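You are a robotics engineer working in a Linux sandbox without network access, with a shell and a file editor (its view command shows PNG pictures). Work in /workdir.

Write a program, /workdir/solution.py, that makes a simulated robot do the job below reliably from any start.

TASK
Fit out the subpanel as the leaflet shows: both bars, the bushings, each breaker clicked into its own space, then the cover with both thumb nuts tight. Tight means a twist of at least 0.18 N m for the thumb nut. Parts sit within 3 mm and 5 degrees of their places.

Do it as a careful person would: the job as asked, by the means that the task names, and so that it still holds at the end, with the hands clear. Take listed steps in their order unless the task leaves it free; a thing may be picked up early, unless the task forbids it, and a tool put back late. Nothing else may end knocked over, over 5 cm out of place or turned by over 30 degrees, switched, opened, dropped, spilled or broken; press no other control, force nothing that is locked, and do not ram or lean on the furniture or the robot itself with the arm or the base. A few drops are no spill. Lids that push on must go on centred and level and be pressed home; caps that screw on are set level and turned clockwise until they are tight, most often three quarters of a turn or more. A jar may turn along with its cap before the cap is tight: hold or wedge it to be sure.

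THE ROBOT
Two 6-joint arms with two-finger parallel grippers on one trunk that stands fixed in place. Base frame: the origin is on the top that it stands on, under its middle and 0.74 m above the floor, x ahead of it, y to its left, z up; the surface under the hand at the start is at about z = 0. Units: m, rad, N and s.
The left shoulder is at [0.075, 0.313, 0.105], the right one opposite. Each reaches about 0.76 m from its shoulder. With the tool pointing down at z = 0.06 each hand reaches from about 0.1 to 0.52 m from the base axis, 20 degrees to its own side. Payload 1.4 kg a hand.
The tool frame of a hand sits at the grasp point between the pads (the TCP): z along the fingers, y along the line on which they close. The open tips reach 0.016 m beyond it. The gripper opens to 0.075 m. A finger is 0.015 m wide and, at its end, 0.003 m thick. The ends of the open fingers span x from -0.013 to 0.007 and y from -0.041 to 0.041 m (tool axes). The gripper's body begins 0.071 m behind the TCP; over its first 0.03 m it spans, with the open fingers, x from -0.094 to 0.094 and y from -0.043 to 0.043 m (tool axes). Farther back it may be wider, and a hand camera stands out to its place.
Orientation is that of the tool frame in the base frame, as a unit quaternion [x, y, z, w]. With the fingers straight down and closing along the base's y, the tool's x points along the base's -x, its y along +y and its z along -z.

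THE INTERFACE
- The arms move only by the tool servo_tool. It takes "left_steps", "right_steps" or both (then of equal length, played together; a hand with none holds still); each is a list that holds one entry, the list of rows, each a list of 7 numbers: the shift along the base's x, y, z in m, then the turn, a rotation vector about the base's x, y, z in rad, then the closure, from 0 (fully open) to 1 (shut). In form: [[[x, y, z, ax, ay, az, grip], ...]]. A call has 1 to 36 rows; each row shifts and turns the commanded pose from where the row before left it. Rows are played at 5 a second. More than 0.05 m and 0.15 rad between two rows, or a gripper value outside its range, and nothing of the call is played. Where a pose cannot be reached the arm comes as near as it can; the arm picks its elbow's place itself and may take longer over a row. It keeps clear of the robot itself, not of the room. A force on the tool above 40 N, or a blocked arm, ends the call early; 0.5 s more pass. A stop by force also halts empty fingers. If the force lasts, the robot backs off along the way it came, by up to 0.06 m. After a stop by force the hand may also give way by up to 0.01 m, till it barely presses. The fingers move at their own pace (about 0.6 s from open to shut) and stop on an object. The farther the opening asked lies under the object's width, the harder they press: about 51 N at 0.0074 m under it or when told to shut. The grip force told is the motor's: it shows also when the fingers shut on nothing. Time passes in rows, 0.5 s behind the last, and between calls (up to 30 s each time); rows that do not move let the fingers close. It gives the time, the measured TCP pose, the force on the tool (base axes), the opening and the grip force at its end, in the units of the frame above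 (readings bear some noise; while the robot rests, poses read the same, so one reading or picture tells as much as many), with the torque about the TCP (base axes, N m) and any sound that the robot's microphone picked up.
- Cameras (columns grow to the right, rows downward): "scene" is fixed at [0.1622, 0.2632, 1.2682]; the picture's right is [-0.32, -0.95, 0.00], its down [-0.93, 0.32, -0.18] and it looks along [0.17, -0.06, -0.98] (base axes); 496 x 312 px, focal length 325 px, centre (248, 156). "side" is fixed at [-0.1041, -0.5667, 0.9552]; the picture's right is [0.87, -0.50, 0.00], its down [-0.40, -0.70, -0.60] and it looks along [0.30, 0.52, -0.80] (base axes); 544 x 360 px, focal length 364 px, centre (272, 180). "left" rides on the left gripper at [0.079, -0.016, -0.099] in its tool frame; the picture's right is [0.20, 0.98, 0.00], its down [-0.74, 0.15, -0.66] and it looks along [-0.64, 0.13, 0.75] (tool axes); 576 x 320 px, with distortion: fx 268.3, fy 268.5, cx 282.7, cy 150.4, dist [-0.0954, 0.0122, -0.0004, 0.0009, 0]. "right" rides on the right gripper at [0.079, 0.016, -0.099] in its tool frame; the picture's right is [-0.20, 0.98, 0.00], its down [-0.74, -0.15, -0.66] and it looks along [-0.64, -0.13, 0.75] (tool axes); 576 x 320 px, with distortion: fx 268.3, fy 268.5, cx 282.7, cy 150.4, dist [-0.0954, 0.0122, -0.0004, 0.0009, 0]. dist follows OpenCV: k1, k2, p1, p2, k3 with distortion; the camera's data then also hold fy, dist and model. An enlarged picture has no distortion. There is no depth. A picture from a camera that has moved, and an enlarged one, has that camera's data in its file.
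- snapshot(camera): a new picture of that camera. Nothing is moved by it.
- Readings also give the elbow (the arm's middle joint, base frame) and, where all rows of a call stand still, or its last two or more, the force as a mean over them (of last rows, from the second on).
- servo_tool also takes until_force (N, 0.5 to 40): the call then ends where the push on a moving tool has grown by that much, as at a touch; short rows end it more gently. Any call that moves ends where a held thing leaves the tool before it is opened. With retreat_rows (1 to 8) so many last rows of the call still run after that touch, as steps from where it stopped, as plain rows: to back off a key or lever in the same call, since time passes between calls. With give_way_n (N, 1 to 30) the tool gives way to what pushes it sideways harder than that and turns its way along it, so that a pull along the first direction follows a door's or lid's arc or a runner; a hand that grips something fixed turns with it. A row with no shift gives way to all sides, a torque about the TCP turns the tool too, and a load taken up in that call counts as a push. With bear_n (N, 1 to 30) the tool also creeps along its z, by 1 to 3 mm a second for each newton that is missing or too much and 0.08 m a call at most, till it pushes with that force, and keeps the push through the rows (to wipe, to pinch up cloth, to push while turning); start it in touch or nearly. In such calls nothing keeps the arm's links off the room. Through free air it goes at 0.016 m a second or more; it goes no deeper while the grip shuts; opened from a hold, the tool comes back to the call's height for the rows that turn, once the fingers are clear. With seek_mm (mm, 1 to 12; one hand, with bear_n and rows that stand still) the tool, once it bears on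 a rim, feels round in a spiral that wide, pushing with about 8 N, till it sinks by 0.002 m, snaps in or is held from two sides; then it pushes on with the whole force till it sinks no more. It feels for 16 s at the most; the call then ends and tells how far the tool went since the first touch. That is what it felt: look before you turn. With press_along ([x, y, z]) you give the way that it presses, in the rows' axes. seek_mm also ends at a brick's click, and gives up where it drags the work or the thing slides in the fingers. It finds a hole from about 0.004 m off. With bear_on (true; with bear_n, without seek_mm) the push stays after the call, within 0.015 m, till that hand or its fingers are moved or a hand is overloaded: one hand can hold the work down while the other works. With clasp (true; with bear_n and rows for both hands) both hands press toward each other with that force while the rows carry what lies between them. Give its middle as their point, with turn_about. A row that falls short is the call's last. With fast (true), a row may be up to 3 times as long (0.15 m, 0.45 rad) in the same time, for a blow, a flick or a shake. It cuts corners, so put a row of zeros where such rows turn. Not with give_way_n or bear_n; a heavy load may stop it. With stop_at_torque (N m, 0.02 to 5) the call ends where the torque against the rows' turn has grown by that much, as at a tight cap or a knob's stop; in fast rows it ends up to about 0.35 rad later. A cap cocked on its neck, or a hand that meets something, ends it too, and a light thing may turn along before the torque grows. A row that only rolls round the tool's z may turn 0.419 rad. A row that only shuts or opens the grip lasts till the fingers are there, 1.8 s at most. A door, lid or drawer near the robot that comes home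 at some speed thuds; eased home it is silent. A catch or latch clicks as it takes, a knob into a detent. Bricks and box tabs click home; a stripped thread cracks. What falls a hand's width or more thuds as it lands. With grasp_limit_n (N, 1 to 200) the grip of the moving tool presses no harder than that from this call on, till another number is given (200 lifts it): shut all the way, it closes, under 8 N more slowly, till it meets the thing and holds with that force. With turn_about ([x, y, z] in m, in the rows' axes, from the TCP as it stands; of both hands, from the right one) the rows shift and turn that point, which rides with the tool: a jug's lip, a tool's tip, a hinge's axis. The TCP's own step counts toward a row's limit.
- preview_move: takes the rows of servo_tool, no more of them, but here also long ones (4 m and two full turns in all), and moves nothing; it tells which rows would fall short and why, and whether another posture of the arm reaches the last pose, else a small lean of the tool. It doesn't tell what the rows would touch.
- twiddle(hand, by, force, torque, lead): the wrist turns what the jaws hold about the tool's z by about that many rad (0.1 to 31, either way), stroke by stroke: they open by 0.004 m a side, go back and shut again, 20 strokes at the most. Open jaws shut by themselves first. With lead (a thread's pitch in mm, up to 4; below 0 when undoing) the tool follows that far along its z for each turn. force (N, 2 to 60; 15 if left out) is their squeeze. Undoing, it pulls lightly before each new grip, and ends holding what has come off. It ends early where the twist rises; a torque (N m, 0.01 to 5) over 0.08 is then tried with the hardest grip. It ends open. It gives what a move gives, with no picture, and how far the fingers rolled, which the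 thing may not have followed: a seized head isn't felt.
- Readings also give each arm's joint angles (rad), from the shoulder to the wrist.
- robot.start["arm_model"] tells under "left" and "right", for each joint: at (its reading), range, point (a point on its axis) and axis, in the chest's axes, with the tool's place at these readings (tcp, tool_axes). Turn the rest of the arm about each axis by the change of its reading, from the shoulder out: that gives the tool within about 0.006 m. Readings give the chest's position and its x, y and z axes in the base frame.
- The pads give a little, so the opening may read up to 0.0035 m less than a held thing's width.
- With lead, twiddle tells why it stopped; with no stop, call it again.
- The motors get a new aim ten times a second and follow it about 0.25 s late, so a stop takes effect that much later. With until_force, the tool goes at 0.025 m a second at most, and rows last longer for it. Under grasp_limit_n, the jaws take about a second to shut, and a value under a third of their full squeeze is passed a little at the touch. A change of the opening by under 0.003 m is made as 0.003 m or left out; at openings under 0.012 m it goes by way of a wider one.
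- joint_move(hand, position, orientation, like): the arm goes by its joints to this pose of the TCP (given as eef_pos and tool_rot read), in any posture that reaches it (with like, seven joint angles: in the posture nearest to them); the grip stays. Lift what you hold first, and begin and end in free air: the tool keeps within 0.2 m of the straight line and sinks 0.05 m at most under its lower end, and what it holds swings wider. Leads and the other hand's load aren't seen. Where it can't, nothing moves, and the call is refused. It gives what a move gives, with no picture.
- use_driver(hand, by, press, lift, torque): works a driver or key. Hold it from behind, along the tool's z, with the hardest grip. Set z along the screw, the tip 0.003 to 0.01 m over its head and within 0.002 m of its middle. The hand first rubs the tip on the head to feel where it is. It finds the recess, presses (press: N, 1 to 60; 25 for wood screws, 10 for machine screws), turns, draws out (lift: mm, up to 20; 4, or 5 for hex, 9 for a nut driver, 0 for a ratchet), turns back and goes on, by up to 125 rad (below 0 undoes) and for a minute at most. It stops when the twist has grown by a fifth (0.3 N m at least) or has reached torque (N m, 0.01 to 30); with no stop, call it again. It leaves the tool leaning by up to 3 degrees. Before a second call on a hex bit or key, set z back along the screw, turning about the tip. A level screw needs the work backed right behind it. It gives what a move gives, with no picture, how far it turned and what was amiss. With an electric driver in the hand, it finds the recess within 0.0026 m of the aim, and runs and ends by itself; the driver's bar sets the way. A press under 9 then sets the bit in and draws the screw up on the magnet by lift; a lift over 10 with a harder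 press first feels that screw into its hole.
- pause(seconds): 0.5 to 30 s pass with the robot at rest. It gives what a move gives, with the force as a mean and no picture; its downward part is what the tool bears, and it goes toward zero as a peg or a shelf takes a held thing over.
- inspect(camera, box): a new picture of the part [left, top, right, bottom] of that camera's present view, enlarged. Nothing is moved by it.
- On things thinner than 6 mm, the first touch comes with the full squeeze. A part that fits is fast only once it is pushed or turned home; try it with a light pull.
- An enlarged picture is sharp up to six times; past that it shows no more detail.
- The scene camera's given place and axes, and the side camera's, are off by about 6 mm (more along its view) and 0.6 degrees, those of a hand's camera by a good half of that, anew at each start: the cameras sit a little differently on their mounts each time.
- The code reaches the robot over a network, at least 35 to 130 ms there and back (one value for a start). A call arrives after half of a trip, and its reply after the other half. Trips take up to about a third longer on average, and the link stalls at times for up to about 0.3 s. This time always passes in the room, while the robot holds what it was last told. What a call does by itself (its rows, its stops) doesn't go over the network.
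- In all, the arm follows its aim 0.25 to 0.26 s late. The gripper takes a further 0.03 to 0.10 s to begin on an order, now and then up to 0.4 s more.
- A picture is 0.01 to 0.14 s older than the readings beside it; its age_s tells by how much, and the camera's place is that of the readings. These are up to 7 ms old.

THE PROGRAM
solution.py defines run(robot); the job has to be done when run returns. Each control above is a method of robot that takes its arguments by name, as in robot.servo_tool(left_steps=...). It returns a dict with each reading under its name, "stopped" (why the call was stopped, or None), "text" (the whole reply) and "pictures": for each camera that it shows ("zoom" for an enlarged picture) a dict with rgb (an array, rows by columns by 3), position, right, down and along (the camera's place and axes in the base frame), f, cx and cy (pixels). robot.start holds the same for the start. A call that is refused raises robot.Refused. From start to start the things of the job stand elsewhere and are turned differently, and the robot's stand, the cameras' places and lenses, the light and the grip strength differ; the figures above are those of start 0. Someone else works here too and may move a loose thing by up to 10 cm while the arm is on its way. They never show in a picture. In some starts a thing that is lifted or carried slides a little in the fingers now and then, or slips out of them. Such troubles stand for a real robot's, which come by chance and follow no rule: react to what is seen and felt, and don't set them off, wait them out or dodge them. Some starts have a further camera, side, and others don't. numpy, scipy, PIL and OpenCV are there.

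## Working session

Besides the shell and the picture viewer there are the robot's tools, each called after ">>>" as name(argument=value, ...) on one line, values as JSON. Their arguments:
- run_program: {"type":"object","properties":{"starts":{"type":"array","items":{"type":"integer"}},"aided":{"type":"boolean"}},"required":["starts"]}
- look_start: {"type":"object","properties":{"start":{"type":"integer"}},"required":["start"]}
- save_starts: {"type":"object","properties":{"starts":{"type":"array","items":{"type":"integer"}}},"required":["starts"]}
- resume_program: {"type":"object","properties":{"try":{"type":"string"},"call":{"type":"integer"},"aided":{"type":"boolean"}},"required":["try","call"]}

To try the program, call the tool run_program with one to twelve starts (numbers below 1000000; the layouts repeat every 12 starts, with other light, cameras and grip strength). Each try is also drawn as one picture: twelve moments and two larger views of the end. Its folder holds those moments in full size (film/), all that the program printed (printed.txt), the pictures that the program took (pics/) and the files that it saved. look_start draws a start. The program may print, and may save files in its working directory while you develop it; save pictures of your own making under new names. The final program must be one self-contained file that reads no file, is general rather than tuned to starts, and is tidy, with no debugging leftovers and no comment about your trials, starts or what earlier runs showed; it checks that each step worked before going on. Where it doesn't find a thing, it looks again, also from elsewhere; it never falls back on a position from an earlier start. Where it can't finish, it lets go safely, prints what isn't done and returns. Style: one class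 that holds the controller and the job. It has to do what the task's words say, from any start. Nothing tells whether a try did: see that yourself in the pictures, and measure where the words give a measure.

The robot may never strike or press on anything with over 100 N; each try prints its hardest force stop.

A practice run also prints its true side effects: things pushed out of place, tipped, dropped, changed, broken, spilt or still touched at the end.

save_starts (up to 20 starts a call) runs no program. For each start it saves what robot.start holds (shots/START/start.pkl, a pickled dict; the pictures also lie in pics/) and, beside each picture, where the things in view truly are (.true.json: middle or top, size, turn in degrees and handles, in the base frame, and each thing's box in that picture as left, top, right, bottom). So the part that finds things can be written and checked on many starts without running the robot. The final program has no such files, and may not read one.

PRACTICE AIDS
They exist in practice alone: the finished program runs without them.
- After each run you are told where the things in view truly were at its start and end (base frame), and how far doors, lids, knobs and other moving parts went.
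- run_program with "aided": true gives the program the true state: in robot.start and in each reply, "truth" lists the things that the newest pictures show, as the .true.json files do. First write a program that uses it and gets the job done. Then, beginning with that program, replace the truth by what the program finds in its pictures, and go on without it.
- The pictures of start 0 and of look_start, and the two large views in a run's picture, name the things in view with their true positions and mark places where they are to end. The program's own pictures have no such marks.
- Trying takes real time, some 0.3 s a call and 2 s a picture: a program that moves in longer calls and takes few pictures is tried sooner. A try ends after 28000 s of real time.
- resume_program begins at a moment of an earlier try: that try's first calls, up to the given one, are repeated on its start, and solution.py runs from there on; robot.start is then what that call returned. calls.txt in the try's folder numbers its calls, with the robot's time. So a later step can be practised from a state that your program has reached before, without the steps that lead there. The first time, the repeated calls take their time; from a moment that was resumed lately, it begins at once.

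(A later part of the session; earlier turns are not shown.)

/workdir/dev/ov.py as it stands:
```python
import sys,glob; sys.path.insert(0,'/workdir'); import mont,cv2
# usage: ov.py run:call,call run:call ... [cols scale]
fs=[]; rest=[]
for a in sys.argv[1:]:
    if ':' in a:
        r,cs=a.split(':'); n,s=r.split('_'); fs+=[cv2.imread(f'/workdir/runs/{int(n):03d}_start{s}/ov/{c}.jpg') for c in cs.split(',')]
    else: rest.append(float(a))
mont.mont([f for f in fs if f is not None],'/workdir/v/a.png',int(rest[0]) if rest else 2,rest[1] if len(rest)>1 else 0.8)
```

```bash
cd /workdir; awk '$1>=648' runs/027_start12/log.txt | grep "MARK\|PRESS\|FIT \|TAKE\|PUT\|TROUBLE\|ADOPT\|False\|SLID" | cut -c1-150; python3 dev/ov.py 27_12:614,643,647,582 2 0.9;  awk '$1>=370 && $1<=378 || $1>=528 && $1<=533' runs/027_start12/log.txt | grep "mv" | cut -c1-170
```

```text
 648   746 !! TROUBLE fitting the yellow breaker RuntimeError('the left hand was held up: None')
 658   746 PUT [460 174 0]
 667   762 TAKE yellow breaker left axis 0  lean 0 [460 174 0]
 669   765   obs yebr T False n290 m0.22 s7 [3.7 -2.9 -0.1][-0.1 -0.0 2.3] j0.75 sh1.00 true-err [-23 -9 23] tilt 90
 669   765   ADOPT yellow breaker [468 152 12] up [-0.0 -1.0 -0.0] score 1.89
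 669   765 !! TROUBLE fitting the yellow breaker RuntimeError('a thing is not where it was')
 678   765 TAKE yellow breaker left axis 0  lean 30 [468 152 12]
 687   776 PUT [460 174 0]
 696   790 TAKE yellow breaker left axis 0  lean 0 [460 174 0]
 712   815   FIT lined [-0.4 -0.2 14.3] [-0.1 -0.1 -0.2]
 715   818   FIT entered [0.8 -0.4 1.1] [-0.3 -0.2 -0.0]
 721   822   PRESS True
 724   824   FIT sits True [-0.1 -0.2 0.1] [-0.2 -0.1 -0.0]
 724   824 == MARK done fitting the yellow breaker real 752 cpu 76 pics 276
 733   824 TAKE yellow breaker left axis 2 odd lean 6 [377 50 12]
 738   832   obs whbr T False n334 m0.29 s1 [-0.2 -0.3 -0.2][0.0 0.0 0.0] j1.14 sh1.00 true-err [-14 7 0] tilt 90
 738   832   ADOPT white breaker [508 45 12] up [-0.0 -1.0 -0.0] score 1.60
 738   832 !! TROUBLE fitting the yellow breaker RuntimeError('a thing is not where it was')
 748   835   obs whbr T False n215 m0.38 s0 [0.3 0.3 0.0][-0.0 -0.0 0.3] j1.25 sh0.92 true-err [-19 9 0] tilt 90
 759   849   obs whbr T False n340 m0.36 s1 [-0.1 0.7 -0.0][-0.0 -0.0 0.5] j1.17 sh1.00 true-err [-19 8 0] tilt 90
 770   862   obs whbr T False n340 m0.32 s1 [-0.1 0.7 -0.1][-0.0 0.0 0.5] j1.16 sh0.99 true-err [-19 8 0] tilt 90
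 781   878 TAKE yellow breaker left axis 2 odd lean 6 [377 51 12]
 788   893   obs whbr T False n333 m0.26 s1 [-0.1 -0.3 -0.2][-0.0 0.0 0.1] j1.08 sh1.00 true-err [-17 7 0] tilt 90
 788   893   ADOPT white breaker [506 46 12] up [-0.0 -1.0 -0.0] score 1.55
 788   893 !! TROUBLE fitting the yellow breaker RuntimeError('a thing is not where it was')
 798   896   obs whbr T False n201 m0.31 s1 [0.6 -0.2 0.0][0.0 -0.0 -0.3] j1.09 sh0.89 true-err [-21 9 0] tilt 90
 809   910   obs yebr T False n175 m0.38 s6 [0.3 -1.6 0.1][-0.0 0.0 0.6] j1.34 sh0.70 true-err [-19 9 0] tilt 90
 809   910   obs whbr T False n349 m0.30 s2 [0.9 -0.2 0.1][0.0 -0.0 0.7] j1.03 sh1.00 true-err [-21 9 0] tilt 90
 820   925   obs yebr T False n176 m0.37 s5 [0.2 -1.6 0.1][-0.0 0.0 0.6] j1.31 sh0.70 true-err [-19 9 0] tilt 90
 820   925   obs whbr T False n349 m0.30 s2 [0.8 -0.2 0.1][-0.0 -0.0 1.1] j1.04 sh1.00 true-err [-21 9 0] tilt 90
 831   942   obs yebr T False n173 m0.37 s5 [0.2 -1.6 0.1][-0.0 0.0 0.7] j1.28 sh0.70 true-err [-19 9 0] tilt 90
 831   942   obs whbr T False n349 m0.34 s2 [1.0 0.0 0.1][0.0 -0.0 0.9] j1.11 sh1.00 true-err [-21 9 0] tilt 90
 842   964   obs yebr T False n164 m0.39 s5 [0.2 -1.6 0.1][-0.0 0.0 0.7] j1.28 sh0.70 true-err [-19 9 0] tilt 90
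 842   964   obs whbr T False n306 m0.32 s6 [1.0 0.8 0.0][0.0 -0.0 2.0] j1.08 sh0.95 true-err [-21 9 0] tilt 90
 845   982 TAKE yellow breaker right axis 2 odd lean 23 [374 52 12]
 856  1008 !! TROUBLE fitting the yellow breaker RuntimeError('the right hand was held up: None')
 867  1010 TAKE yellow breaker left axis 2 odd lean 26 [373 50 12]
 873  1028 !! TROUBLE fitting the yellow breaker RuntimeError('the left hand was held up: None')
 883  1029 TAKE yellow breaker left axis 2 odd lean 5 [376 50 12]
 889  1036 !! TROUBLE fitting the yellow breaker RuntimeError('there is no room to take the yellow breaker this way')
 899  1038 TAKE yellow breaker left axis 2 odd lean 24 [376 52 12]
 908  1054 !! TROUBLE fitting the yellow breaker RuntimeError('the left hand was held up: stopped in row 2 (left hand): the force on the tool passed i
 918  1055 PUT [271 -73 12]
 918  1055 !! TROUBLE fitting the yellow breaker RuntimeError('the left arm finds no clear way')
 928  1060 PUT [271 -73 12]
 928  1060 !! TROUBLE fitting the yellow breaker RuntimeError('the left arm finds no clear way')
 950  1077   obs whbr T False n349 m0.09 s0 [0.0 0.0 0.0][0.0 0.0 -0.0] j-0.01 sh1.00 true-err [-35 -18 0] tilt 90
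 950  1077   ADOPT white breaker [530 69 12] up [-0.0 -1.0 -0.0] score 2.04
 950  1077 TAKE yellow breaker left axis 2 odd lean 19 [359 52 36]
 958  1095 !! TROUBLE fitting the yellow breaker RuntimeError('there is no room to take the yellow breaker this way')
 968  1097 TAKE yellow breaker right axis 2 odd lean 36 [375 43 12]
 974  1115 !! TROUBLE fitting the yellow breaker RuntimeError('the right hand was held up: None')
 974  1115 == MARK FAILED fitting the yellow breaker real 1037 cpu 167 pics 460
 976  1124 !! TROUBLE withdrawing RuntimeError('the right arm was held up on its way: None')
 979  1128 == MARK done withdrawing real 1044 cpu 168 pics 460
 979  1128 == MARK end real 1044 cpu 168 pics 460
 370   435   mv l 1 [305.5 196.5 90.4] miss [0.8 -0.0 0.2][-0.3 -0.0 -0.1] F [0 -1 -1] gap 39.4    
 371   436   mv l 1 [305.7 195.8 90.1] miss [1.0 -0.8 -0.0][-0.3 -0.5 -0.2] F [0 -0 -1] gap 39.4    
 372   437   mv l 1 [305.6 196.0 90.0] miss [0.9 -0.6 -0.1][-0.3 -0.4 -0.2] F [-0 0 -2] gap 39.4    
 373   438   mv l 1 [305.4 196.2 89.9] miss [0.7 -0.4 -0.3][-0.0 -0.1 0.1] F [-1 -0 -2] gap 39.4    
 374   439   mv l 5 [304.2 196.0 77.7] miss [-0.4 -0.6 2.2][-0.1 -0.2 0.0] F [-0 -1 -0] gap 39.4  {'until_force': 8}  
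 375   440   mv l 1 [304.6 196.1 76.2] miss [0.4 0.1 1.0][0.0 0.0 -0.0] F [1 -1 6] gap 39.4    
 376   441   mv l 1 [304.0 196.4 75.7] miss [-0.6 0.3 2.0][-0.1 -0.1 0.0] F [-0 -2 14] gap 39.4    
 377   441   mv l 1 [303.9 195.6 74.2] miss [-0.1 -0.9 1.1][-0.0 -0.3 -0.0] F [2 -2 20] gap 39.4    heard: snap
 378   442   mv l 1 [304.4 195.2 75.5] miss [0.5 -0.4 -4.9][0.1 0.1 -0.1] F [-1 -0 -0] gap 39.4    
 528   632   mv l 5 [305.7 146.0 76.5] miss [0.6 -0.1 1.0][-0.3 -0.2 -0.1] F [0 -1 -0] gap 39.4  {'until_force': 8}  
 529   633   mv l 1 [305.7 146.1 76.0] miss [0.0 0.0 2.0][0.0 0.0 -0.0] F [1 -2 6] gap 39.4    
 530   633   mv l 1 [305.7 146.2 75.5] miss [0.0 0.1 2.0][-0.1 -0.1 0.0] F [-0 -2 10] gap 39.4    
 531   634   mv l 1 [305.5 146.3 74.7] miss [-0.2 0.1 1.8][-0.1 -0.3 -0.1] F [-1 -2 17] gap 39.4    
 532   635   mv l 1 [305.6 146.1 73.6] miss [0.2 -0.2 1.4][-0.2 -0.0 -0.0] F [1 -4 22] gap 39.4    heard: snap
 533   636   mv l 1 [305.9 145.8 75.0] miss [0.2 -0.3 -5.5][-0.1 0.1 -0.1] F [-1 -0 4] gap 39.4    
```

View /workdir/v/a.png

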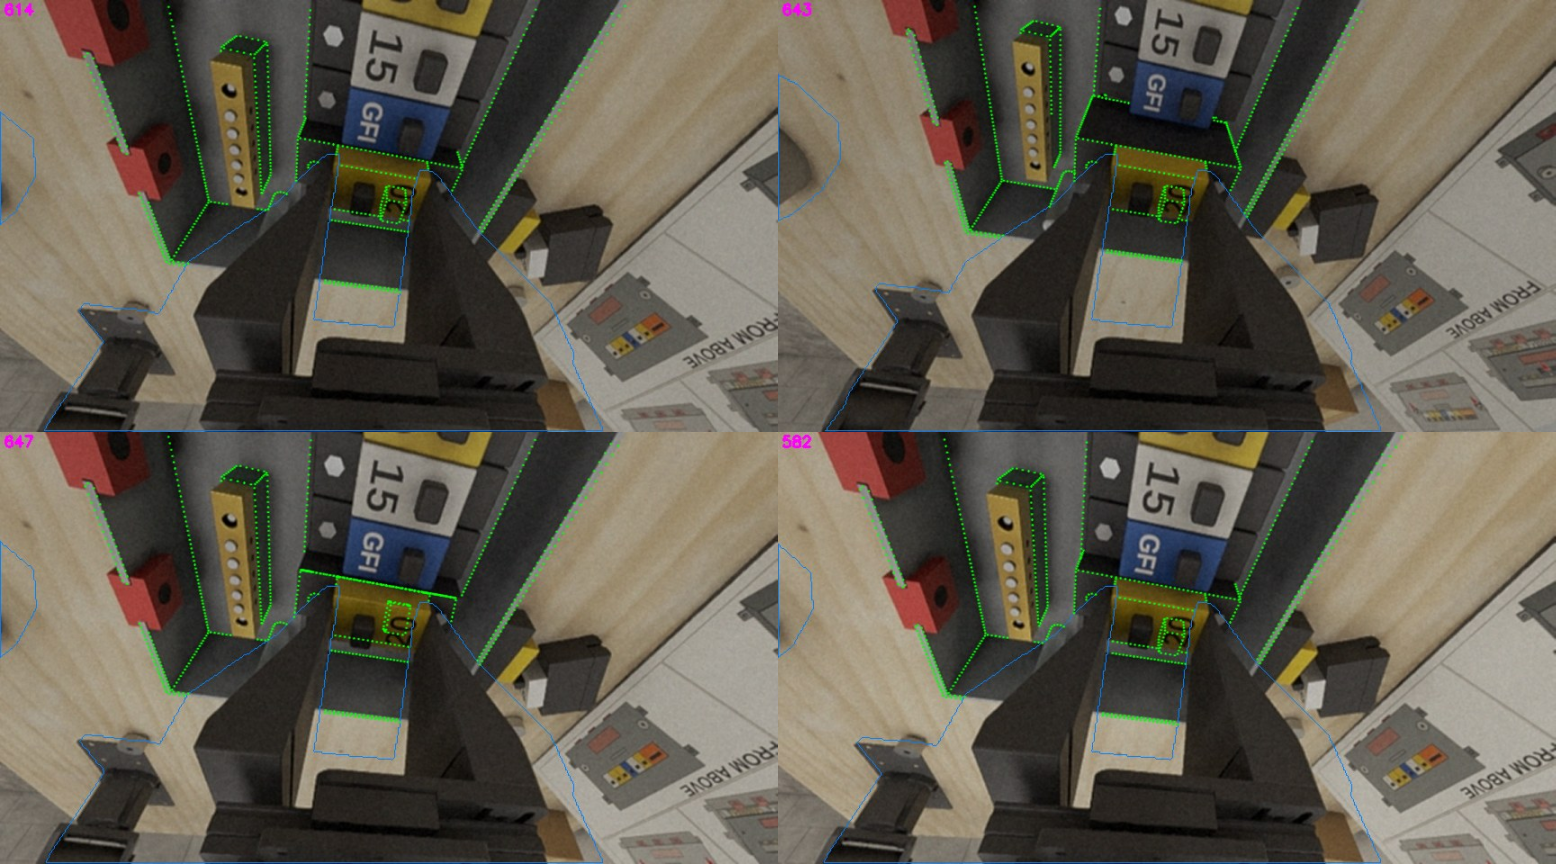

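```bash
cd /workdir; f=runs/027_start43/log.txt; grep "MARK\|TAKE\|PUT\|TROUBLE\|SLID\|in hand" $f | awk '$1>225 && $1<730' | cut -c1-130; for n in 300 383 695; do awk -v n=$n '$1>=n-4 && $1<=n' $f | grep -v "PIC\|obs .* [TB] " | cut -c1-330; done; grep -h "true-err" $f | grep " H " | awk '{print $1,$4,$(NF-4),$(NF-3),$(NF-2),$NF}' | tr '\n' ';'
```

```text
 226   276   in hand vs grasp [1.3 -0.1 2.2][0.1 -0.2 0.0]
 226   276 PUT [460 -128 0]
 235   285 TAKE bushing right axis 1  lean 0 [461 -128 0]
 247   306   in hand vs grasp [-0.0 -0.1 -1.9][-0.0 0.1 -0.0]
 260   321 == MARK done fitting the bushing real 275 cpu 28 pics 109
 269   321 TAKE orange breaker right axis 0  lean 48 [520 -569 25]
 281   337   in hand vs grasp [-2.3 -0.1 -1.7][0.2 -0.1 -0.0]
 281   337 PUT [460 -489 0]
 290   351 TAKE orange breaker right axis 0  lean 6 [460 -488 0]
 299   359   in hand vs grasp [-0.2 0.0 0.2][0.1 0.6 0.0]
 300   362 !! TROUBLE fitting the orange breaker RuntimeError('the right arm was held up on its way: stopped in row 8 (right hand)
 311   365 TAKE orange breaker right axis 0  lean 0 [419 -358 -0]
 321   382   in hand vs grasp [0.6 0.0 0.5][-0.0 0.3 0.2]
 338   398 == MARK done fitting the orange breaker real 356 cpu 35 pics 141
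 347   398 TAKE yellow breaker right axis 0  lean 42 [382 -721 12]
 360   415   in hand vs grasp [-1.1 -0.0 -0.9][0.0 0.9 -0.0]
 360   415 PUT [240 -649 0]
 370   430 TAKE yellow breaker right axis 0  lean 6 [242 -649 0]
 382   441   in hand vs grasp [-0.2 -0.0 -1.4][-0.0 0.4 0.1]
 383   444 !! TROUBLE fitting the yellow breaker RuntimeError('the right arm was held up on its way: stopped in row 12 (right hand
 536   776 TAKE yellow breaker right axis 0  lean 0 [391 -259 12]
 549   796   in hand vs grasp [-1.0 -0.0 0.8][-0.1 0.5 -0.1]
 549   796 PUT [460 -174 12]
 557   807 TAKE yellow breaker right axis 0  lean 30 [460 -174 12]
 566   817   in hand vs grasp [-0.7 -0.0 0.5][0.0 0.6 -0.2]
 566   817 PUT [460 -209 0]
 575   829 TAKE yellow breaker right axis 0  lean 6 [460 -209 0]
 585   843   in hand vs grasp [-1.4 -0.0 0.8][0.0 0.4 -0.0]
 599   862 == MARK done fitting the yellow breaker real 692 cpu 65 pics 259
 608   862 TAKE white breaker right axis 0  lean 6 [88 -621 12]
 617   874   in hand vs grasp [2.3 -0.0 -3.4][0.0 -1.4 -0.3]
 617   874 PUT [173 -620 12]
 627   885 TAKE white breaker right axis 0  lean 30 [174 -619 12]
 637   894   in hand vs grasp [1.7 -0.0 -1.6][0.0 0.1 0.1]
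 637   894 PUT [180 -668 0]
 645   907 TAKE white breaker right axis 0  lean 6 [184 -670 0]
 656   921   in hand vs grasp [0.7 -0.0 -2.0][0.0 0.4 0.1]
 674   940 == MARK done fitting the white breaker real 762 cpu 70 pics 284
 683   940 TAKE blue breaker right axis 0  lean 42 [22 -563 12]
 694   955   in hand vs grasp [-1.1 -0.1 -2.2][-0.2 -1.5 -0.1]
 694   955 PUT [80 -528 0]
 695   962 !! TROUBLE fitting the blue breaker RuntimeError('the right arm was held up on its way: stopped in row 28 (right hand):
 706   964 TAKE blue breaker right axis 0  lean 42 [-6 -677 12]
 709   974 !! TROUBLE fitting the blue breaker RuntimeError('a thing is not where it was')
 718   974 TAKE blue breaker right axis 0  lean 42 [8 -690 12]
 722   988 !! TROUBLE fitting the blue breaker RuntimeError('the right hand was held up: None')
 296   357   mv r 1 [462.2 -487.1 66.2] miss [-0.2 -0.9 0.0][-0.3 0.2 -0.1] F [0 -0 1] gap 49.8    
 297   358   mv r 1 [462.4 -487.1 65.7] miss [0.2 0.0 -0.5][0.1 0.0 0.0] F [-2 3 -1] gap 39.5    
 298   359   mv r 2 [462.1 -486.6 93.2] miss [0.1 0.4 -1.9][-0.2 0.0 0.1] F [-3 2 -3] gap 39.5    
 299   359   obs orbr H True n327 m0.82 s1 [0.1 0.1 -0.3][0.6 -0.4 -0.0]  true-err [-19 -13 -0] tilt 0
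 299   359   in hand vs grasp [-0.2 0.0 0.2][0.1 0.6 0.0]
 300   362   mv r 14 [413.4 -341.1 166.3] miss [108.1 -106.7 52.5][0.7 -1.8 -23.1] F [0 -0 -0] gap 0.0   stopped in row 8 (right hand): the held thing left the tool; the commanded pose is now the heard: thud
 300   362 !! TROUBLE fitting the orange breaker RuntimeError('the right arm was held up on its way: stopped in row 8 (right hand): the held thing left the tool; the commanded pose is now the measured one')
 300   362 RECOVER
 379   439   mv r 1 [244.2 -648.7 65.9] miss [0.4 -0.5 -0.3][-0.0 0.2 0.1] F [0 -1 4] gap 50.4    
 380   440   mv r 1 [244.4 -648.7 66.0] miss [0.2 0.0 0.1][0.0 -0.1 0.0] F [-0 -1 2] gap 39.5    
 381   441   mv r 2 [245.2 -648.2 91.9] miss [1.0 0.2 -3.9][0.2 0.0 0.0] F [-1 -1 -3] gap 39.5    
 382   441   obs yebr H True n215 m0.88 s1 [-0.1 0.0 1.6][0.0 -0.5 -0.1]  true-err [-23 -8 2] tilt 1
 382   441   in hand vs grasp [-0.2 -0.0 -1.4][-0.0 0.4 0.1]
 383   444   mv r 17 [339.6 -361.1 166.9] miss [34.0 -90.1 54.5][0.6 0.2 -19.6] F [1 1 2] gap 0.0   stopped in row 12 (right hand): the held thing left the tool; the commanded pose is now th 
 383   444 !! TROUBLE fitting the yellow breaker RuntimeError('the right arm was held up on its way: stopped in row 12 (right hand): the held thing left the tool; the commanded pose is now the measured one')
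 383   444 RECOVER
 691   953   mv r 1 [0.8 -505.4 19.5] miss [-2.8 -4.8 1.5][-1.4 0.9 0.1] F [1 2 6] gap 39.5    
 692   954   mv r 2 [3.7 -500.1 45.4] miss [2.5 4.7 -4.5][1.5 -0.6 -0.3] F [1 -0 -3] gap 39.5    
 693   955   mv r 1 [1.7 -503.0 48.9] miss [0.7 2.0 -0.4][0.4 -0.2 -0.2] F [1 1 -2] gap 39.5    
 694   955   obs blbr H True n135 m0.66 s8 [-0.0 0.2 3.3][-1.6 -0.8 0.9]  true-err [-20 -3 6] tilt 90
 694   955   in hand vs grasp [-1.1 -0.1 -2.2][-0.2 -1.5 -0.1]
 694   955 PUT [80 -528 0]
 695   962   mv r 30 [75.1 -529.6 148.0] miss [-0.7 -1.9 38.6][-0.3 1.6 0.8] F [-0 -0 1] gap 0.0   stopped in row 28 (right hand): the held thing left the tool; the commanded pose is now th 
 695   962 !! TROUBLE fitting the blue breaker RuntimeError('the right arm was held up on its way: stopped in row 28 (right hand): the held thing left the tool; the commanded pose is now the measured one')
 695   962 RECOVER
61 neba [-6 -8 2] 2;63 neba [-14 -6 1] 0;66 neba [-14 -6 1] 0;100 grba [-5 -13 1] 0;103 grba [-8 -3 2] 1;119 grba [-10 -3 3] 0;121 grba [-16 -7 1] 0;126 grba [-17 -8 1] 0;156 bu [-19 -13 -0] 0;158 bu [-13 -7 -0] 1;161 bu [-14 -6 0] 1;189 bu [-11 -13 -1] 0;191 bu [-15 -5 -1] 1;194 bu [-15 -5 -0] 0;226 bu [-8 -15 1] 0;229 bu [-10 -14 -0] 1;247 bu [-10 -14 -0] 0;249 bu [-17 -6 0] 0;252 bu [-17 -6 -0] 0;281 orbr [-21 -12 1] 89;284 orbr [-18 -12 -0] 2;299 orbr [-19 -13 -0] 0;321 orbr [-17 -12 0] 0;323 orbr [-13 -10 -0] 1;326 orbr [-13 -10 -1] 0;360 yebr [-25 -11 2] 90;363 yebr [-24 -9 3] 1;382 yebr [-23 -8 2] 1;549 yebr [-15 -13 -0] 90;552 yebr [-13 -14 -2] 89;566 yebr [-14 -14 -0] 90;569 yebr [-12 -15 -1] 0;585 yebr [-14 -13 -1] 0;588 yebr [-14 -10 -1] 1;592 yebr [-14 -10 -1] 1;617 whbr [-24 -4 5] 90;620 whbr [-21 -7 3] 91;637 whbr [-23 -6 3] 89;640 whbr [-21 -6 3] 1;656 whbr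 [-25 -9 3] 1;658 whbr [-15 -10 -2] 1;661 whbr [-15 -9 -2] 1;694 blbr [-20 -3 6] 90;
```

```bash
cd /workdir; wc -l src/*.py dev/*.py; cat src/a_base.py src/b_shapes.py
```

```text
   168 src/a_base.py
   200 src/b_shapes.py
   166 src/c_view.py
   241 src/d_find.py
   233 src/e_body.py
   238 src/f_sense.py
   288 src/g_move.py
   400 src/h_job.py
    29 dev/cal1.py
    22 dev/cal2.py
  1934 dev/core.py
    17 dev/dl.py
    10 dev/ed.py
     2 dev/full.py
    98 dev/harness.py
    20 dev/kin0.py
    16 dev/lag.py
    42 dev/lib0.py
    28 dev/mbox.py
    14 dev/mbox2.py
    19 dev/mbox3.py
    25 dev/mfing.py
     6 dev/mk.py
    37 dev/mparts.py
     7 dev/ortho.py
     8 dev/ov.py
    10 dev/rawlib.py
    38 dev/t_col.py
    28 dev/t_find.py
    42 dev/t_plan.py
    13 dev/t_plan2.py
   154 dev/vis0.py
     7 dev/x1.py
    20 dev/x2.py
    18 dev/x3.py
     7 dev/x4.py
     3 dev/x5.py
    13 dev/x6.py
     7 dev/x7.py
    30 dev/x_collect.py
  4658 total
"""Fit out a subpanel with two arms: bars, bushings, breakers, cover and thumb nuts."""
from types import SimpleNamespace as NS

import cv2
import numpy as np
from scipy.optimize import least_squares
from scipy.spatial.transform import Rotation

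cv2.setNumThreads(1)
inv, norm, rad = np.linalg.inv, np.linalg.norm, np.radians
MM = 0.001
HANDS = ("left", "right")
UP = np.array([0.0, 0.0, 1.0])


# ---------------------------------------------------------------- rigid motions

def rot(vector):
    return cv2.Rodrigues(np.asarray(vector, float))[0]


def rotvec(T):
    return Rotation.from_matrix(T[..., :3, :3]).as_rotvec()


def pose(p=(0, 0, 0), R=None):
    T = np.eye(4)
    T[:3, 3] = p
    if R is not None:
        T[:3, :3] = R
    return T


def turn(axis, angle):
    """Rotation about x, y or z (0, 1, 2) as 4 x 4; the angle may be an array."""
    angle = np.asarray(angle, float)
    T = np.zeros(angle.shape + (4, 4))
    i, j = (axis + 1) % 3, (axis + 2) % 3
    T[..., axis, axis] = T[..., 3, 3] = 1
    T[..., i, i] = T[..., j, j] = np.cos(angle)
    T[..., j, i] = np.sin(angle)
    T[..., i, j] = -T[..., j, i]
    return T


def rx(degrees):
    return turn(0, rad(degrees))


def ry(degrees):
    return turn(1, rad(degrees))


def rz(degrees):
    return turn(2, rad(degrees))


def mm(x=0, y=0, z=0):
    return pose(np.array([x, y, z]) * MM)


def twist(x):
    return pose(x[:3], rot(x[3:6]))


def untwist(T):
    return np.r_[T[:3, 3], rotvec(T)]


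def apply(T, points):
    return points @ np.swapaxes(T[..., :3, :3], -1, -2) + (T[:3, 3] if T.ndim == 2 else T[..., None, :3, 3])


def shifted(T, shift):
    T = T.copy()
    T[..., :3, 3] += shift
    return T


def distance(A, B):
    """Shift (m) and turn (degrees) between two poses."""
    return norm(A[:3, 3] - B[:3, 3]), np.degrees(norm(rotvec(inv(A) @ B)))


def between(A, B, share):
    return pose(A[:3, 3] + share * (B[:3, 3] - A[:3, 3]), rot(share * rotvec(B @ inv(A))) @ A[:3, :3])


def spread(*sizes):
    """A covariance of poses from three shifts (mm) and three turns (degrees)."""
    return np.diag(np.array(sizes) * np.repeat([MM, rad(1)], 3)) ** 2


# ---------------------------------------------------------------- the arm

SHOULDER_OUT, SHOULDER_UP = 0.02, 0.105
UPPER_ARM, FOREARM, FOREARM_BEND, WRIST_LINK = 0.264, 0.25224, 0.2402, 0.074
WRIST_TO_TCP = np.array([0.044, 0.0, 0.1663])
JOINT_LOW = np.array([-2.58, -1.536, 0.035, -1.536, -1.536, -2.059])
JOINT_HIGH = np.array([2.58, 2.059, 3.054, 1.536, 1.536, 2.059])
DOWN, RAISED = ry(180), (-0.2, 1.5, 1.3)


def links(base, q):
    """Frames of the six links for joint angles q (..., 6); the last one is the tool."""
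    q = np.asarray(q, float)
    steps = ((2, q[..., 0], (base[0], base[1], 0)),
             (1, q[..., 1], (SHOULDER_OUT, 0, SHOULDER_UP)),
             (1, q[..., 2] - FOREARM_BEND, (0, 0, UPPER_ARM)),
             (1, q[..., 3] + FOREARM_BEND, (0, 0, FOREARM)),
             (0, q[..., 4], (0, 0, WRIST_LINK)),
             (2, q[..., 5], (0, 0, 0)))
    frames, T = [], np.eye(4)
    for axis, angle, offset in steps:
        T = T @ pose(offset) @ turn(axis, angle)
        frames.append(T)
    return frames + [T @ pose(WRIST_TO_TCP)]


def forward(base, q):
    return links(base, q)[-1]


def upper_limits(elbow):
    """The wrist bends down the less, the straighter the elbow is."""
    return JOINT_HIGH - np.multiply.outer(0.07 / (np.maximum(elbow, 0.45) - 0.1), np.eye(6)[3])


def inverse(base, T, offsets=0):
    """Joint angles for tool poses T, and how far (rad) they stay from the limits."""
    R = T[..., :3, :3]
    wrist = T[..., :3, 3] - R @ WRIST_TO_TCP
    x, y = wrist[..., 0] - base[0], wrist[..., 1] - base[1]
    q1 = np.arctan2(y, x)
    c, s = np.cos(q1), np.sin(q1)
    across = c[..., None] * R[..., 1, :] - s[..., None] * R[..., 0, :]
    pitch = np.arctan2(c * R[..., 0, 2] + s * R[..., 1, 2], R[..., 2, 2]) % (2 * np.pi)
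    out = np.hypot(x, y) - SHOULDER_OUT - WRIST_LINK * np.sin(pitch)
    up = wrist[..., 2] - SHOULDER_UP - WRIST_LINK * np.cos(pitch)
    cosine = (out ** 2 + up ** 2 - UPPER_ARM ** 2 - FOREARM ** 2) / (2 * UPPER_ARM * FOREARM)
    elbow = np.arccos(np.clip(cosine, -1, 1))
    q2 = np.arctan2(out, up) - np.arctan2(FOREARM * np.sin(elbow), UPPER_ARM + FOREARM * np.cos(elbow))
    q3 = elbow + FOREARM_BEND
    q = np.stack([q1, q2, q3, pitch - q2 - q3, -np.arcsin(np.clip(across[..., 2], -1, 1)),
                  np.arctan2(across[..., 0], across[..., 1])], -1)
    margin = np.minimum(q - offsets - JOINT_LOW, upper_limits(q3) - q + offsets).min(-1)
    return q, np.minimum(margin, (0.97 - cosine) * 2)


# What is learnt about an arm: its joints' offsets and give, the camera's seat, the error that is left, the load.
OFFSETS, GIVE, MOUNT, LOCAL, LOAD = slice(0, 6), slice(6, 10), slice(10, 16), slice(16, 22), 22
LOCAL_SPREAD = spread(0.6, 0.6, 0.6, 0.25, 0.25, 0.25)
ARM_GUESS = np.r_[np.zeros(6), rad([0.11, 0.3, 0.8, 0.4]), np.zeros(13)]
ARM_DOUBT = np.diag(np.r_[rad([1.6] * 6 + [0.08, 0.12, 0.3, 0.2]) ** 2, np.diag(spread(2.5, 2.5, 2.5, 0.3, 0.3, 0.3)),
                          np.diag(LOCAL_SPREAD), 0])


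def bend(base, q, learnt):
    """How far (rad) the joints truly stand from their readings."""
    frames = links(base, q)
    at = [T[:3, 3] for T in frames]
    masses = [(1, (at[1] + at[2]) / 2, 1.2), (2, (at[2] + at[3]) / 2, 1.0), (3, at[4], 0.5),
              (4, at[5] + 0.066 * frames[5][:3, 2], 0.9), (4, at[6], learnt[LOAD])]
    torques = []
    for joint, axis in ((1, 1), (2, 1), (3, 1), (4, 0)):
        x, y, _ = sum(mass * (centre - at[joint]) for link, centre, mass in masses if link >= joint)
        torques.append(9.8 * (x * frames[joint][1, axis] - y * frames[joint][0, axis]))
    return learnt[OFFSETS] + np.r_[0, learnt[GIVE] * torques, 0]


# ---------------------------------------------------------------- shapes (sizes in mm)

def prism(outline, low, high, axis=2):
    """Corners (m) of a convex outline drawn out along an axis."""
    outline = np.array(outline, float)
    ends = [np.c_[outline, np.full(len(outline), h)] for h in (low, high)]
    return np.roll(np.vstack(ends), axis + 1, 1) * MM


def block(x0, x1, y0, y1, z0, z1):
    return prism([(x0, y0), (x1, y0), (x1, y1), (x0, y1)], z0, z1)


def ring(x, y, radius, corners=12):
    a = np.arange(corners) * 2 * np.pi / corners
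    return np.c_[x + radius * np.cos(a), y + radius * np.sin(a)]


def faces(solid):
    """Outward normals of a prism's sides, then of its two ends."""
    k = len(solid) // 2
    sides = np.cross(np.roll(solid[:k], -1, 0) - solid[:k], solid[k:] - solid[:k])
    sides *= np.sign(((solid[:k] - solid.mean(0)) * sides).sum(1))[:, None]
    along = solid[k] - solid[0]
    normals = np.vstack([sides, along, -along])
    return normals / norm(normals, axis=1)[:, None]


def planes(solid):
    k, normals = len(solid) // 2, faces(solid)
    return np.c_[normals, -(normals * solid[list(range(k)) + [k, 0]]).sum(1)]


def inside(hulls, points):
    return np.any([(points @ p[:, :3].T + p[:, 3]).max(1) < 0 for p in hulls], 0)


def shape(solids, marks=(), step=2.0, patch=4.0, mirror=False):
    """Points on the edges and faces of coloured prisms. Of a mark, only the far end shows.

    The upright faces of a mirror-like thing take on the table's colour, so they count for less.
    """
    hulls = [planes(s) for s, _ in solids]
    edges, spots = [], []
    for index, (solid, colour) in enumerate(list(solids) + list(marks)):
        k, N, flat = len(solid) // 2, faces(solid), index >= len(solids)
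        for i in range(k):
            j = (i + 1) % k
            lines = [(k + i, k + j, N[k] if flat else N[i], N[k])]
            if not flat:
                lines += [(i, j, N[i], N[k + 1]), (i, k + i, N[i], N[(i - 1) % k])]
            for a, b, n1, n2 in lines:
                along = solid[b] - solid[a]
                count = max(1, round(norm(along) / (step * MM)))
                edges += [np.r_[solid[a] + along * t, along / norm(along), n1, n2, flat]
                          for t in (np.arange(count) + 0.5) / count]
        if colour and not flat:
            hull = planes(solid)
            for plane, corner in zip(hull, solid[list(range(k)) + [k, 0]]):
                on = solid[np.abs(solid @ plane[:3] + plane[3]) < 1e-6]
                u = (on[1] - on[0]) / norm(on[1] - on[0])
                axes = np.array([u, np.cross(plane[:3], u)])
                low, high = ((on - corner) @ axes.T).min(0), ((on - corner) @ axes.T).max(0)
                counts = np.maximum(1, np.round((high - low) / (patch * MM))).astype(int)
                grid = np.stack(np.meshgrid(*[(np.arange(n) + 0.5) / n for n in counts]), -1).reshape(-1, 2)
                points = corner + (low + grid * (high - low)) @ axes
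                points = points[inside([hull], points - 1e-5 * plane[:3]) & ~inside(hulls, points + 1e-4 * plane[:3])]
                tint = np.full(len(points), COLOURS.index(colour))
                for mark, other in marks:
                    if other and faces(mark)[-2] @ plane[:3] > 0.9:
                        tint[inside([planes(mark)], points - 1e-4 * plane[:3])] = COLOURS.index(other)
                area = np.prod((high - low) / counts) * (0.1 if mirror and abs(plane[2]) < 0.5 else 1)
                spots += [np.r_[p, plane[:3], area, t] for p, t in zip(points, tint)]
    E, S = np.array(edges), np.array(spots)
    P, N1, N2, flat = E[:, :3], E[:, 6:9], E[:, 9:12], E[:, 12] > 0
    one, two, both = (inside(hulls, P + 1e-4 * d) for d in (N1 - N2, N2 - N1, N1 + N2))
    E = E[flat | ~(one | two | both) | ((one ^ two) & both)]
    corners = np.vstack([s for s, _ in solids])
    if mirror:
        E = E[(E[:, 2] > 14 * MM) | (np.arange(len(E)) % 3 == 0)]
    return NS(solids=[s for s, _ in solids], hulls=hulls, corners=corners,
              centre=(corners.min(0) + corners.max(0)) / 2,
              edge=E[:, :3], along=E[:, 3:6], side1=E[:, 6:9], side2=E[:, 9:12],
              rounded=((E[:, 6:9] * E[:, 9:12]).sum(1) > 0.8) & (E[:, 12] == 0),
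              spot=S[:, :3], facing=S[:, 3:6], area=S[:, 6], tint=S[:, 7].astype(int))


COLOURS = ["wood", "dark", "grey", "white", "red", "orange", "yellow", "blue", "brass", "brown", "any"]
PITCH, RAIL_X, RAIL_TOP, RIM = 25.4, 26.0, 12.0, 62.0
BAR_X, BAR_Y, BAR_SEAT = -51.0, 58.0, 26.0
WALL_X, NOTCHES, NOTCH_SEAT = -93.5, (70.0, 0.0, -70.0), 36.0
POST_X, POST_Y, POST_TOP, THREAD = -35.0, 126.0, 77.0, 5.5


def box_shape():
    steel = [block(-95, 95, -145, 145, 0, 3), block(92, 95, -145, 145, 3, RIM), block(-95, -92, -145, 145, 3, 40)]
    cuts = [-145, -82, -58, -12, 12, 58, 82, 145]
    steel += [block(-95, -92, cuts[i], cuts[i + 1], 40, RIM) for i in (0, 2, 4, 6)]
    dark, small = [block(RAIL_X - 44, RAIL_X + 44, -109, 109, 3, RAIL_TOP)], []
    for s in (-1, 1):
        steel.append(block(-92, 92, s * 142, s * 145, 3, RIM))
        lip = [(RAIL_TOP, 37.5), (18, 37.5), (22, 40.5), (22, 44), (RAIL_TOP, 44)]
        dark.append(prism([(z, RAIL_X + s * x) for z, x in lip], -109, 109, 1))
        small.append(block(BAR_X - 7.8, BAR_X + 7.8, s * BAR_Y - 45.8, s * BAR_Y + 45.8, 3, BAR_SEAT))
        small += [prism(ring(BAR_X, s * BAR_Y + y, 2.8), BAR_SEAT, 36) for y in (-32, 32)]
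        small += [prism(ring(POST_X, s * POST_Y, 6.5, 16), 3, 61), prism(ring(POST_X, s * POST_Y, 3), 61, POST_TOP)]
    for y in (np.arange(8) - 3.5) * PITCH:
        small += [block(40, 56, y - 0.9, y + 0.9, RAIL_TOP, 23), block(-4, 8, y - 0.9, y + 0.9, RAIL_TOP, 22)]
    return shape([(s, "any") for s in steel] + [(s, "dark") for s in dark] + [(s, None) for s in small],
                 step=3.0, patch=12.0)


def breaker_shape(colour, poles):
    half = poles * PITCH / 2 - 0.4
    solids = [(block(-37, 37, -half, half, 13, 46), "dark"), (block(-20, 20, 0.1 - half, half - 0.1, 46, 60), colour)]
    middles = (np.arange(poles) - (poles - 1) / 2) * PITCH
    for y in middles:
        solids.append((block(2.7, 10.7, y - 6, y + 6, 60, 69), "dark"))
    for s in (-1, 1):
        foot = [(3.1 + middles[-1], 0), (half - 2, 0), (half, 3), (half, 13), (1.5 + middles[-1], 13), (1.5 + middles[-1], 4)]
        solids.append((prism([(s * y, z) for y, z in foot], -37, 37, 0), "dark"))
    if poles > 1:
        solids.append((block(-37, 37, -11, 11, 0, 13), "dark"))
    return shape(solids, [(prism(ring(-28.5, y, 3.5, 6), 46, 48), None) for y in middles])


def bushing_shape():
    solids = [(block(-11.5, 11.5, -2, 2, 6.5, 26), "red")]
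    solids += [(prism([(s * 3.7, 0), (s * 8, 0), (s * 8, 26), (s * 2, 26), (s * 2, 4)], -16, 16, 0), "red") for s in (-1, 1)]
    return shape(solids, [(prism(ring(14, 0, 6.1, 16), 0, s * 8, 1), "dark") for s in (-1, 1)], step=1.5, patch=3.0)


def bar_shape(colour):
    screws = [(prism(ring(x, 0, 2.9, 8), 15, 17.6), None) for x in range(-20, 21, 10)]
    holes = [(prism(ring(x, 0, 3.6), 0, 15), "dark") for x in (-32, 32)]
    return shape([(block(-45, 45, -7, 7, 0, 15), colour)] + screws, holes, step=1.5, patch=3.5, mirror=colour == "grey")


def nut_shape():
    return shape([(prism(ring(0, 0, 13, 32), 3, 15), "grey"), (prism(ring(0, 0, 7, 8), 0, 3), None)],
                 [(prism(ring(0, 0, 3.3, 16), 3, 15), "dark")], step=1.2, patch=2.5, mirror=True)


def cover_shape():
    sheet = [block(-97, 4.5, -147, 147, 0, 2), block(47.6, 97, -147, 147, 0, 2),
             block(4.5, 47.6, 103.7, 147, 0, 2), block(4.5, 47.6, -147, -103.7, 0, 2), block(-18, -10, -30, 30, 2, 22)]
    marks = [(prism(ring(POST_X, s * POST_Y, 4), 0, 2), None) for s in (-1, 1)]
    marks += [(block(-78.6, -44.7, -55, 55, 0, 2), "white"), (block(-63.7, -44.7, -55, 55, 0, 2), "red")]
    return shape([(s, "grey") for s in sheet], marks, step=3.0, patch=9.0)


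def leaflet_shape():
    return shape([(prism([(1, -96), (264, 42), (263, 44), (0, -94)], -210, 210, 1), "any")], step=8.0, patch=22.0)


def carton_shape():
    return shape([(block(-45, 45, -65, 65, 0, 70), "brown")], step=4.0, patch=12.0)


def resting(s, turned):
    """The pose of a shape that lies on the table, turned so, with its middle over the origin."""
    corners = apply(turned, s.corners)
    return shifted(turned, -np.r_[apply(turned, s.centre)[:2], corners[:, 2].min()])


def settled(k, T):
    """The nearest pose in which a thing lies flat on the table."""
    rest = max(k.rests, key=lambda r: r[2, :3] @ T[2, :3])
    R = T[:3, :3] @ rest[:3, :3].T
    return shifted(turn(2, np.arctan2(R[1, 0] - R[0, 1], R[0, 0] + R[1, 1])) @ rest, apply(T, k.shape.centre) * [1, 1, 0])


def kind(name, s, key, size, rests=(), usual=(0,), symmetry=360, cap=None):
    """A sort of thing: its shape, main colour and rough size (mm), and the ways it can lie."""
    def yaws(rest, step):
        if name in ("box", "leaflet"):
            return range(-42, 43, step)
        return range(0, symmetry if rest == 0 else 360 if cap or name == "bushing" else 180, step)
    rests = [resting(s, turned) for turned in (np.eye(4), *rests)]
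    if name == "cover":
        rests = [shifted(rests[0], 10 * MM * UP)]
    return NS(name=name, family=name.split()[-1], shape=s, key=key, size=size * MM, symmetry=symmetry, cap=cap,
              rests=rests, usual=usual, yaws=yaws)


KINDS = {k.name: k for k in [
    kind("box", box_shape(), "dark", 200),
    kind("cover", cover_shape(), "grey", 200),
    kind("leaflet", leaflet_shape(), "white", 260),
    kind("carton", carton_shape(), "brown", 100, symmetry=180),
    *[kind(colour + " breaker", breaker_shape(colour, poles), "dark", 50, (rx(90), rx(-90), ry(90), ry(-90)), (1, 2), cap=colour)
      for colour, poles in (("orange", 2), ("yellow", 1), ("blue", 1), ("white", 1))],
    kind("bushing", bushing_shape(), "red", 22, (rx(90), rx(180), ry(90)), symmetry=180),
    kind("ground bar", bar_shape("brass"), "brass", 30, (rx(90), rx(-90), rx(180)), symmetry=180),
    kind("neutral bar", bar_shape("grey"), "grey", 30, (rx(90), rx(-90), rx(180)), symmetry=180),
    kind("nut", nut_shape(), "grey", 22, (rx(90),), symmetry=1)]}
MASS = {"cover": 0.5, "breaker": 0.12, "bar": 0.1}
SLAB = shape([(block(-97, 97, -147, 147, 0, 20), "grey")], step=50, patch=50)
```

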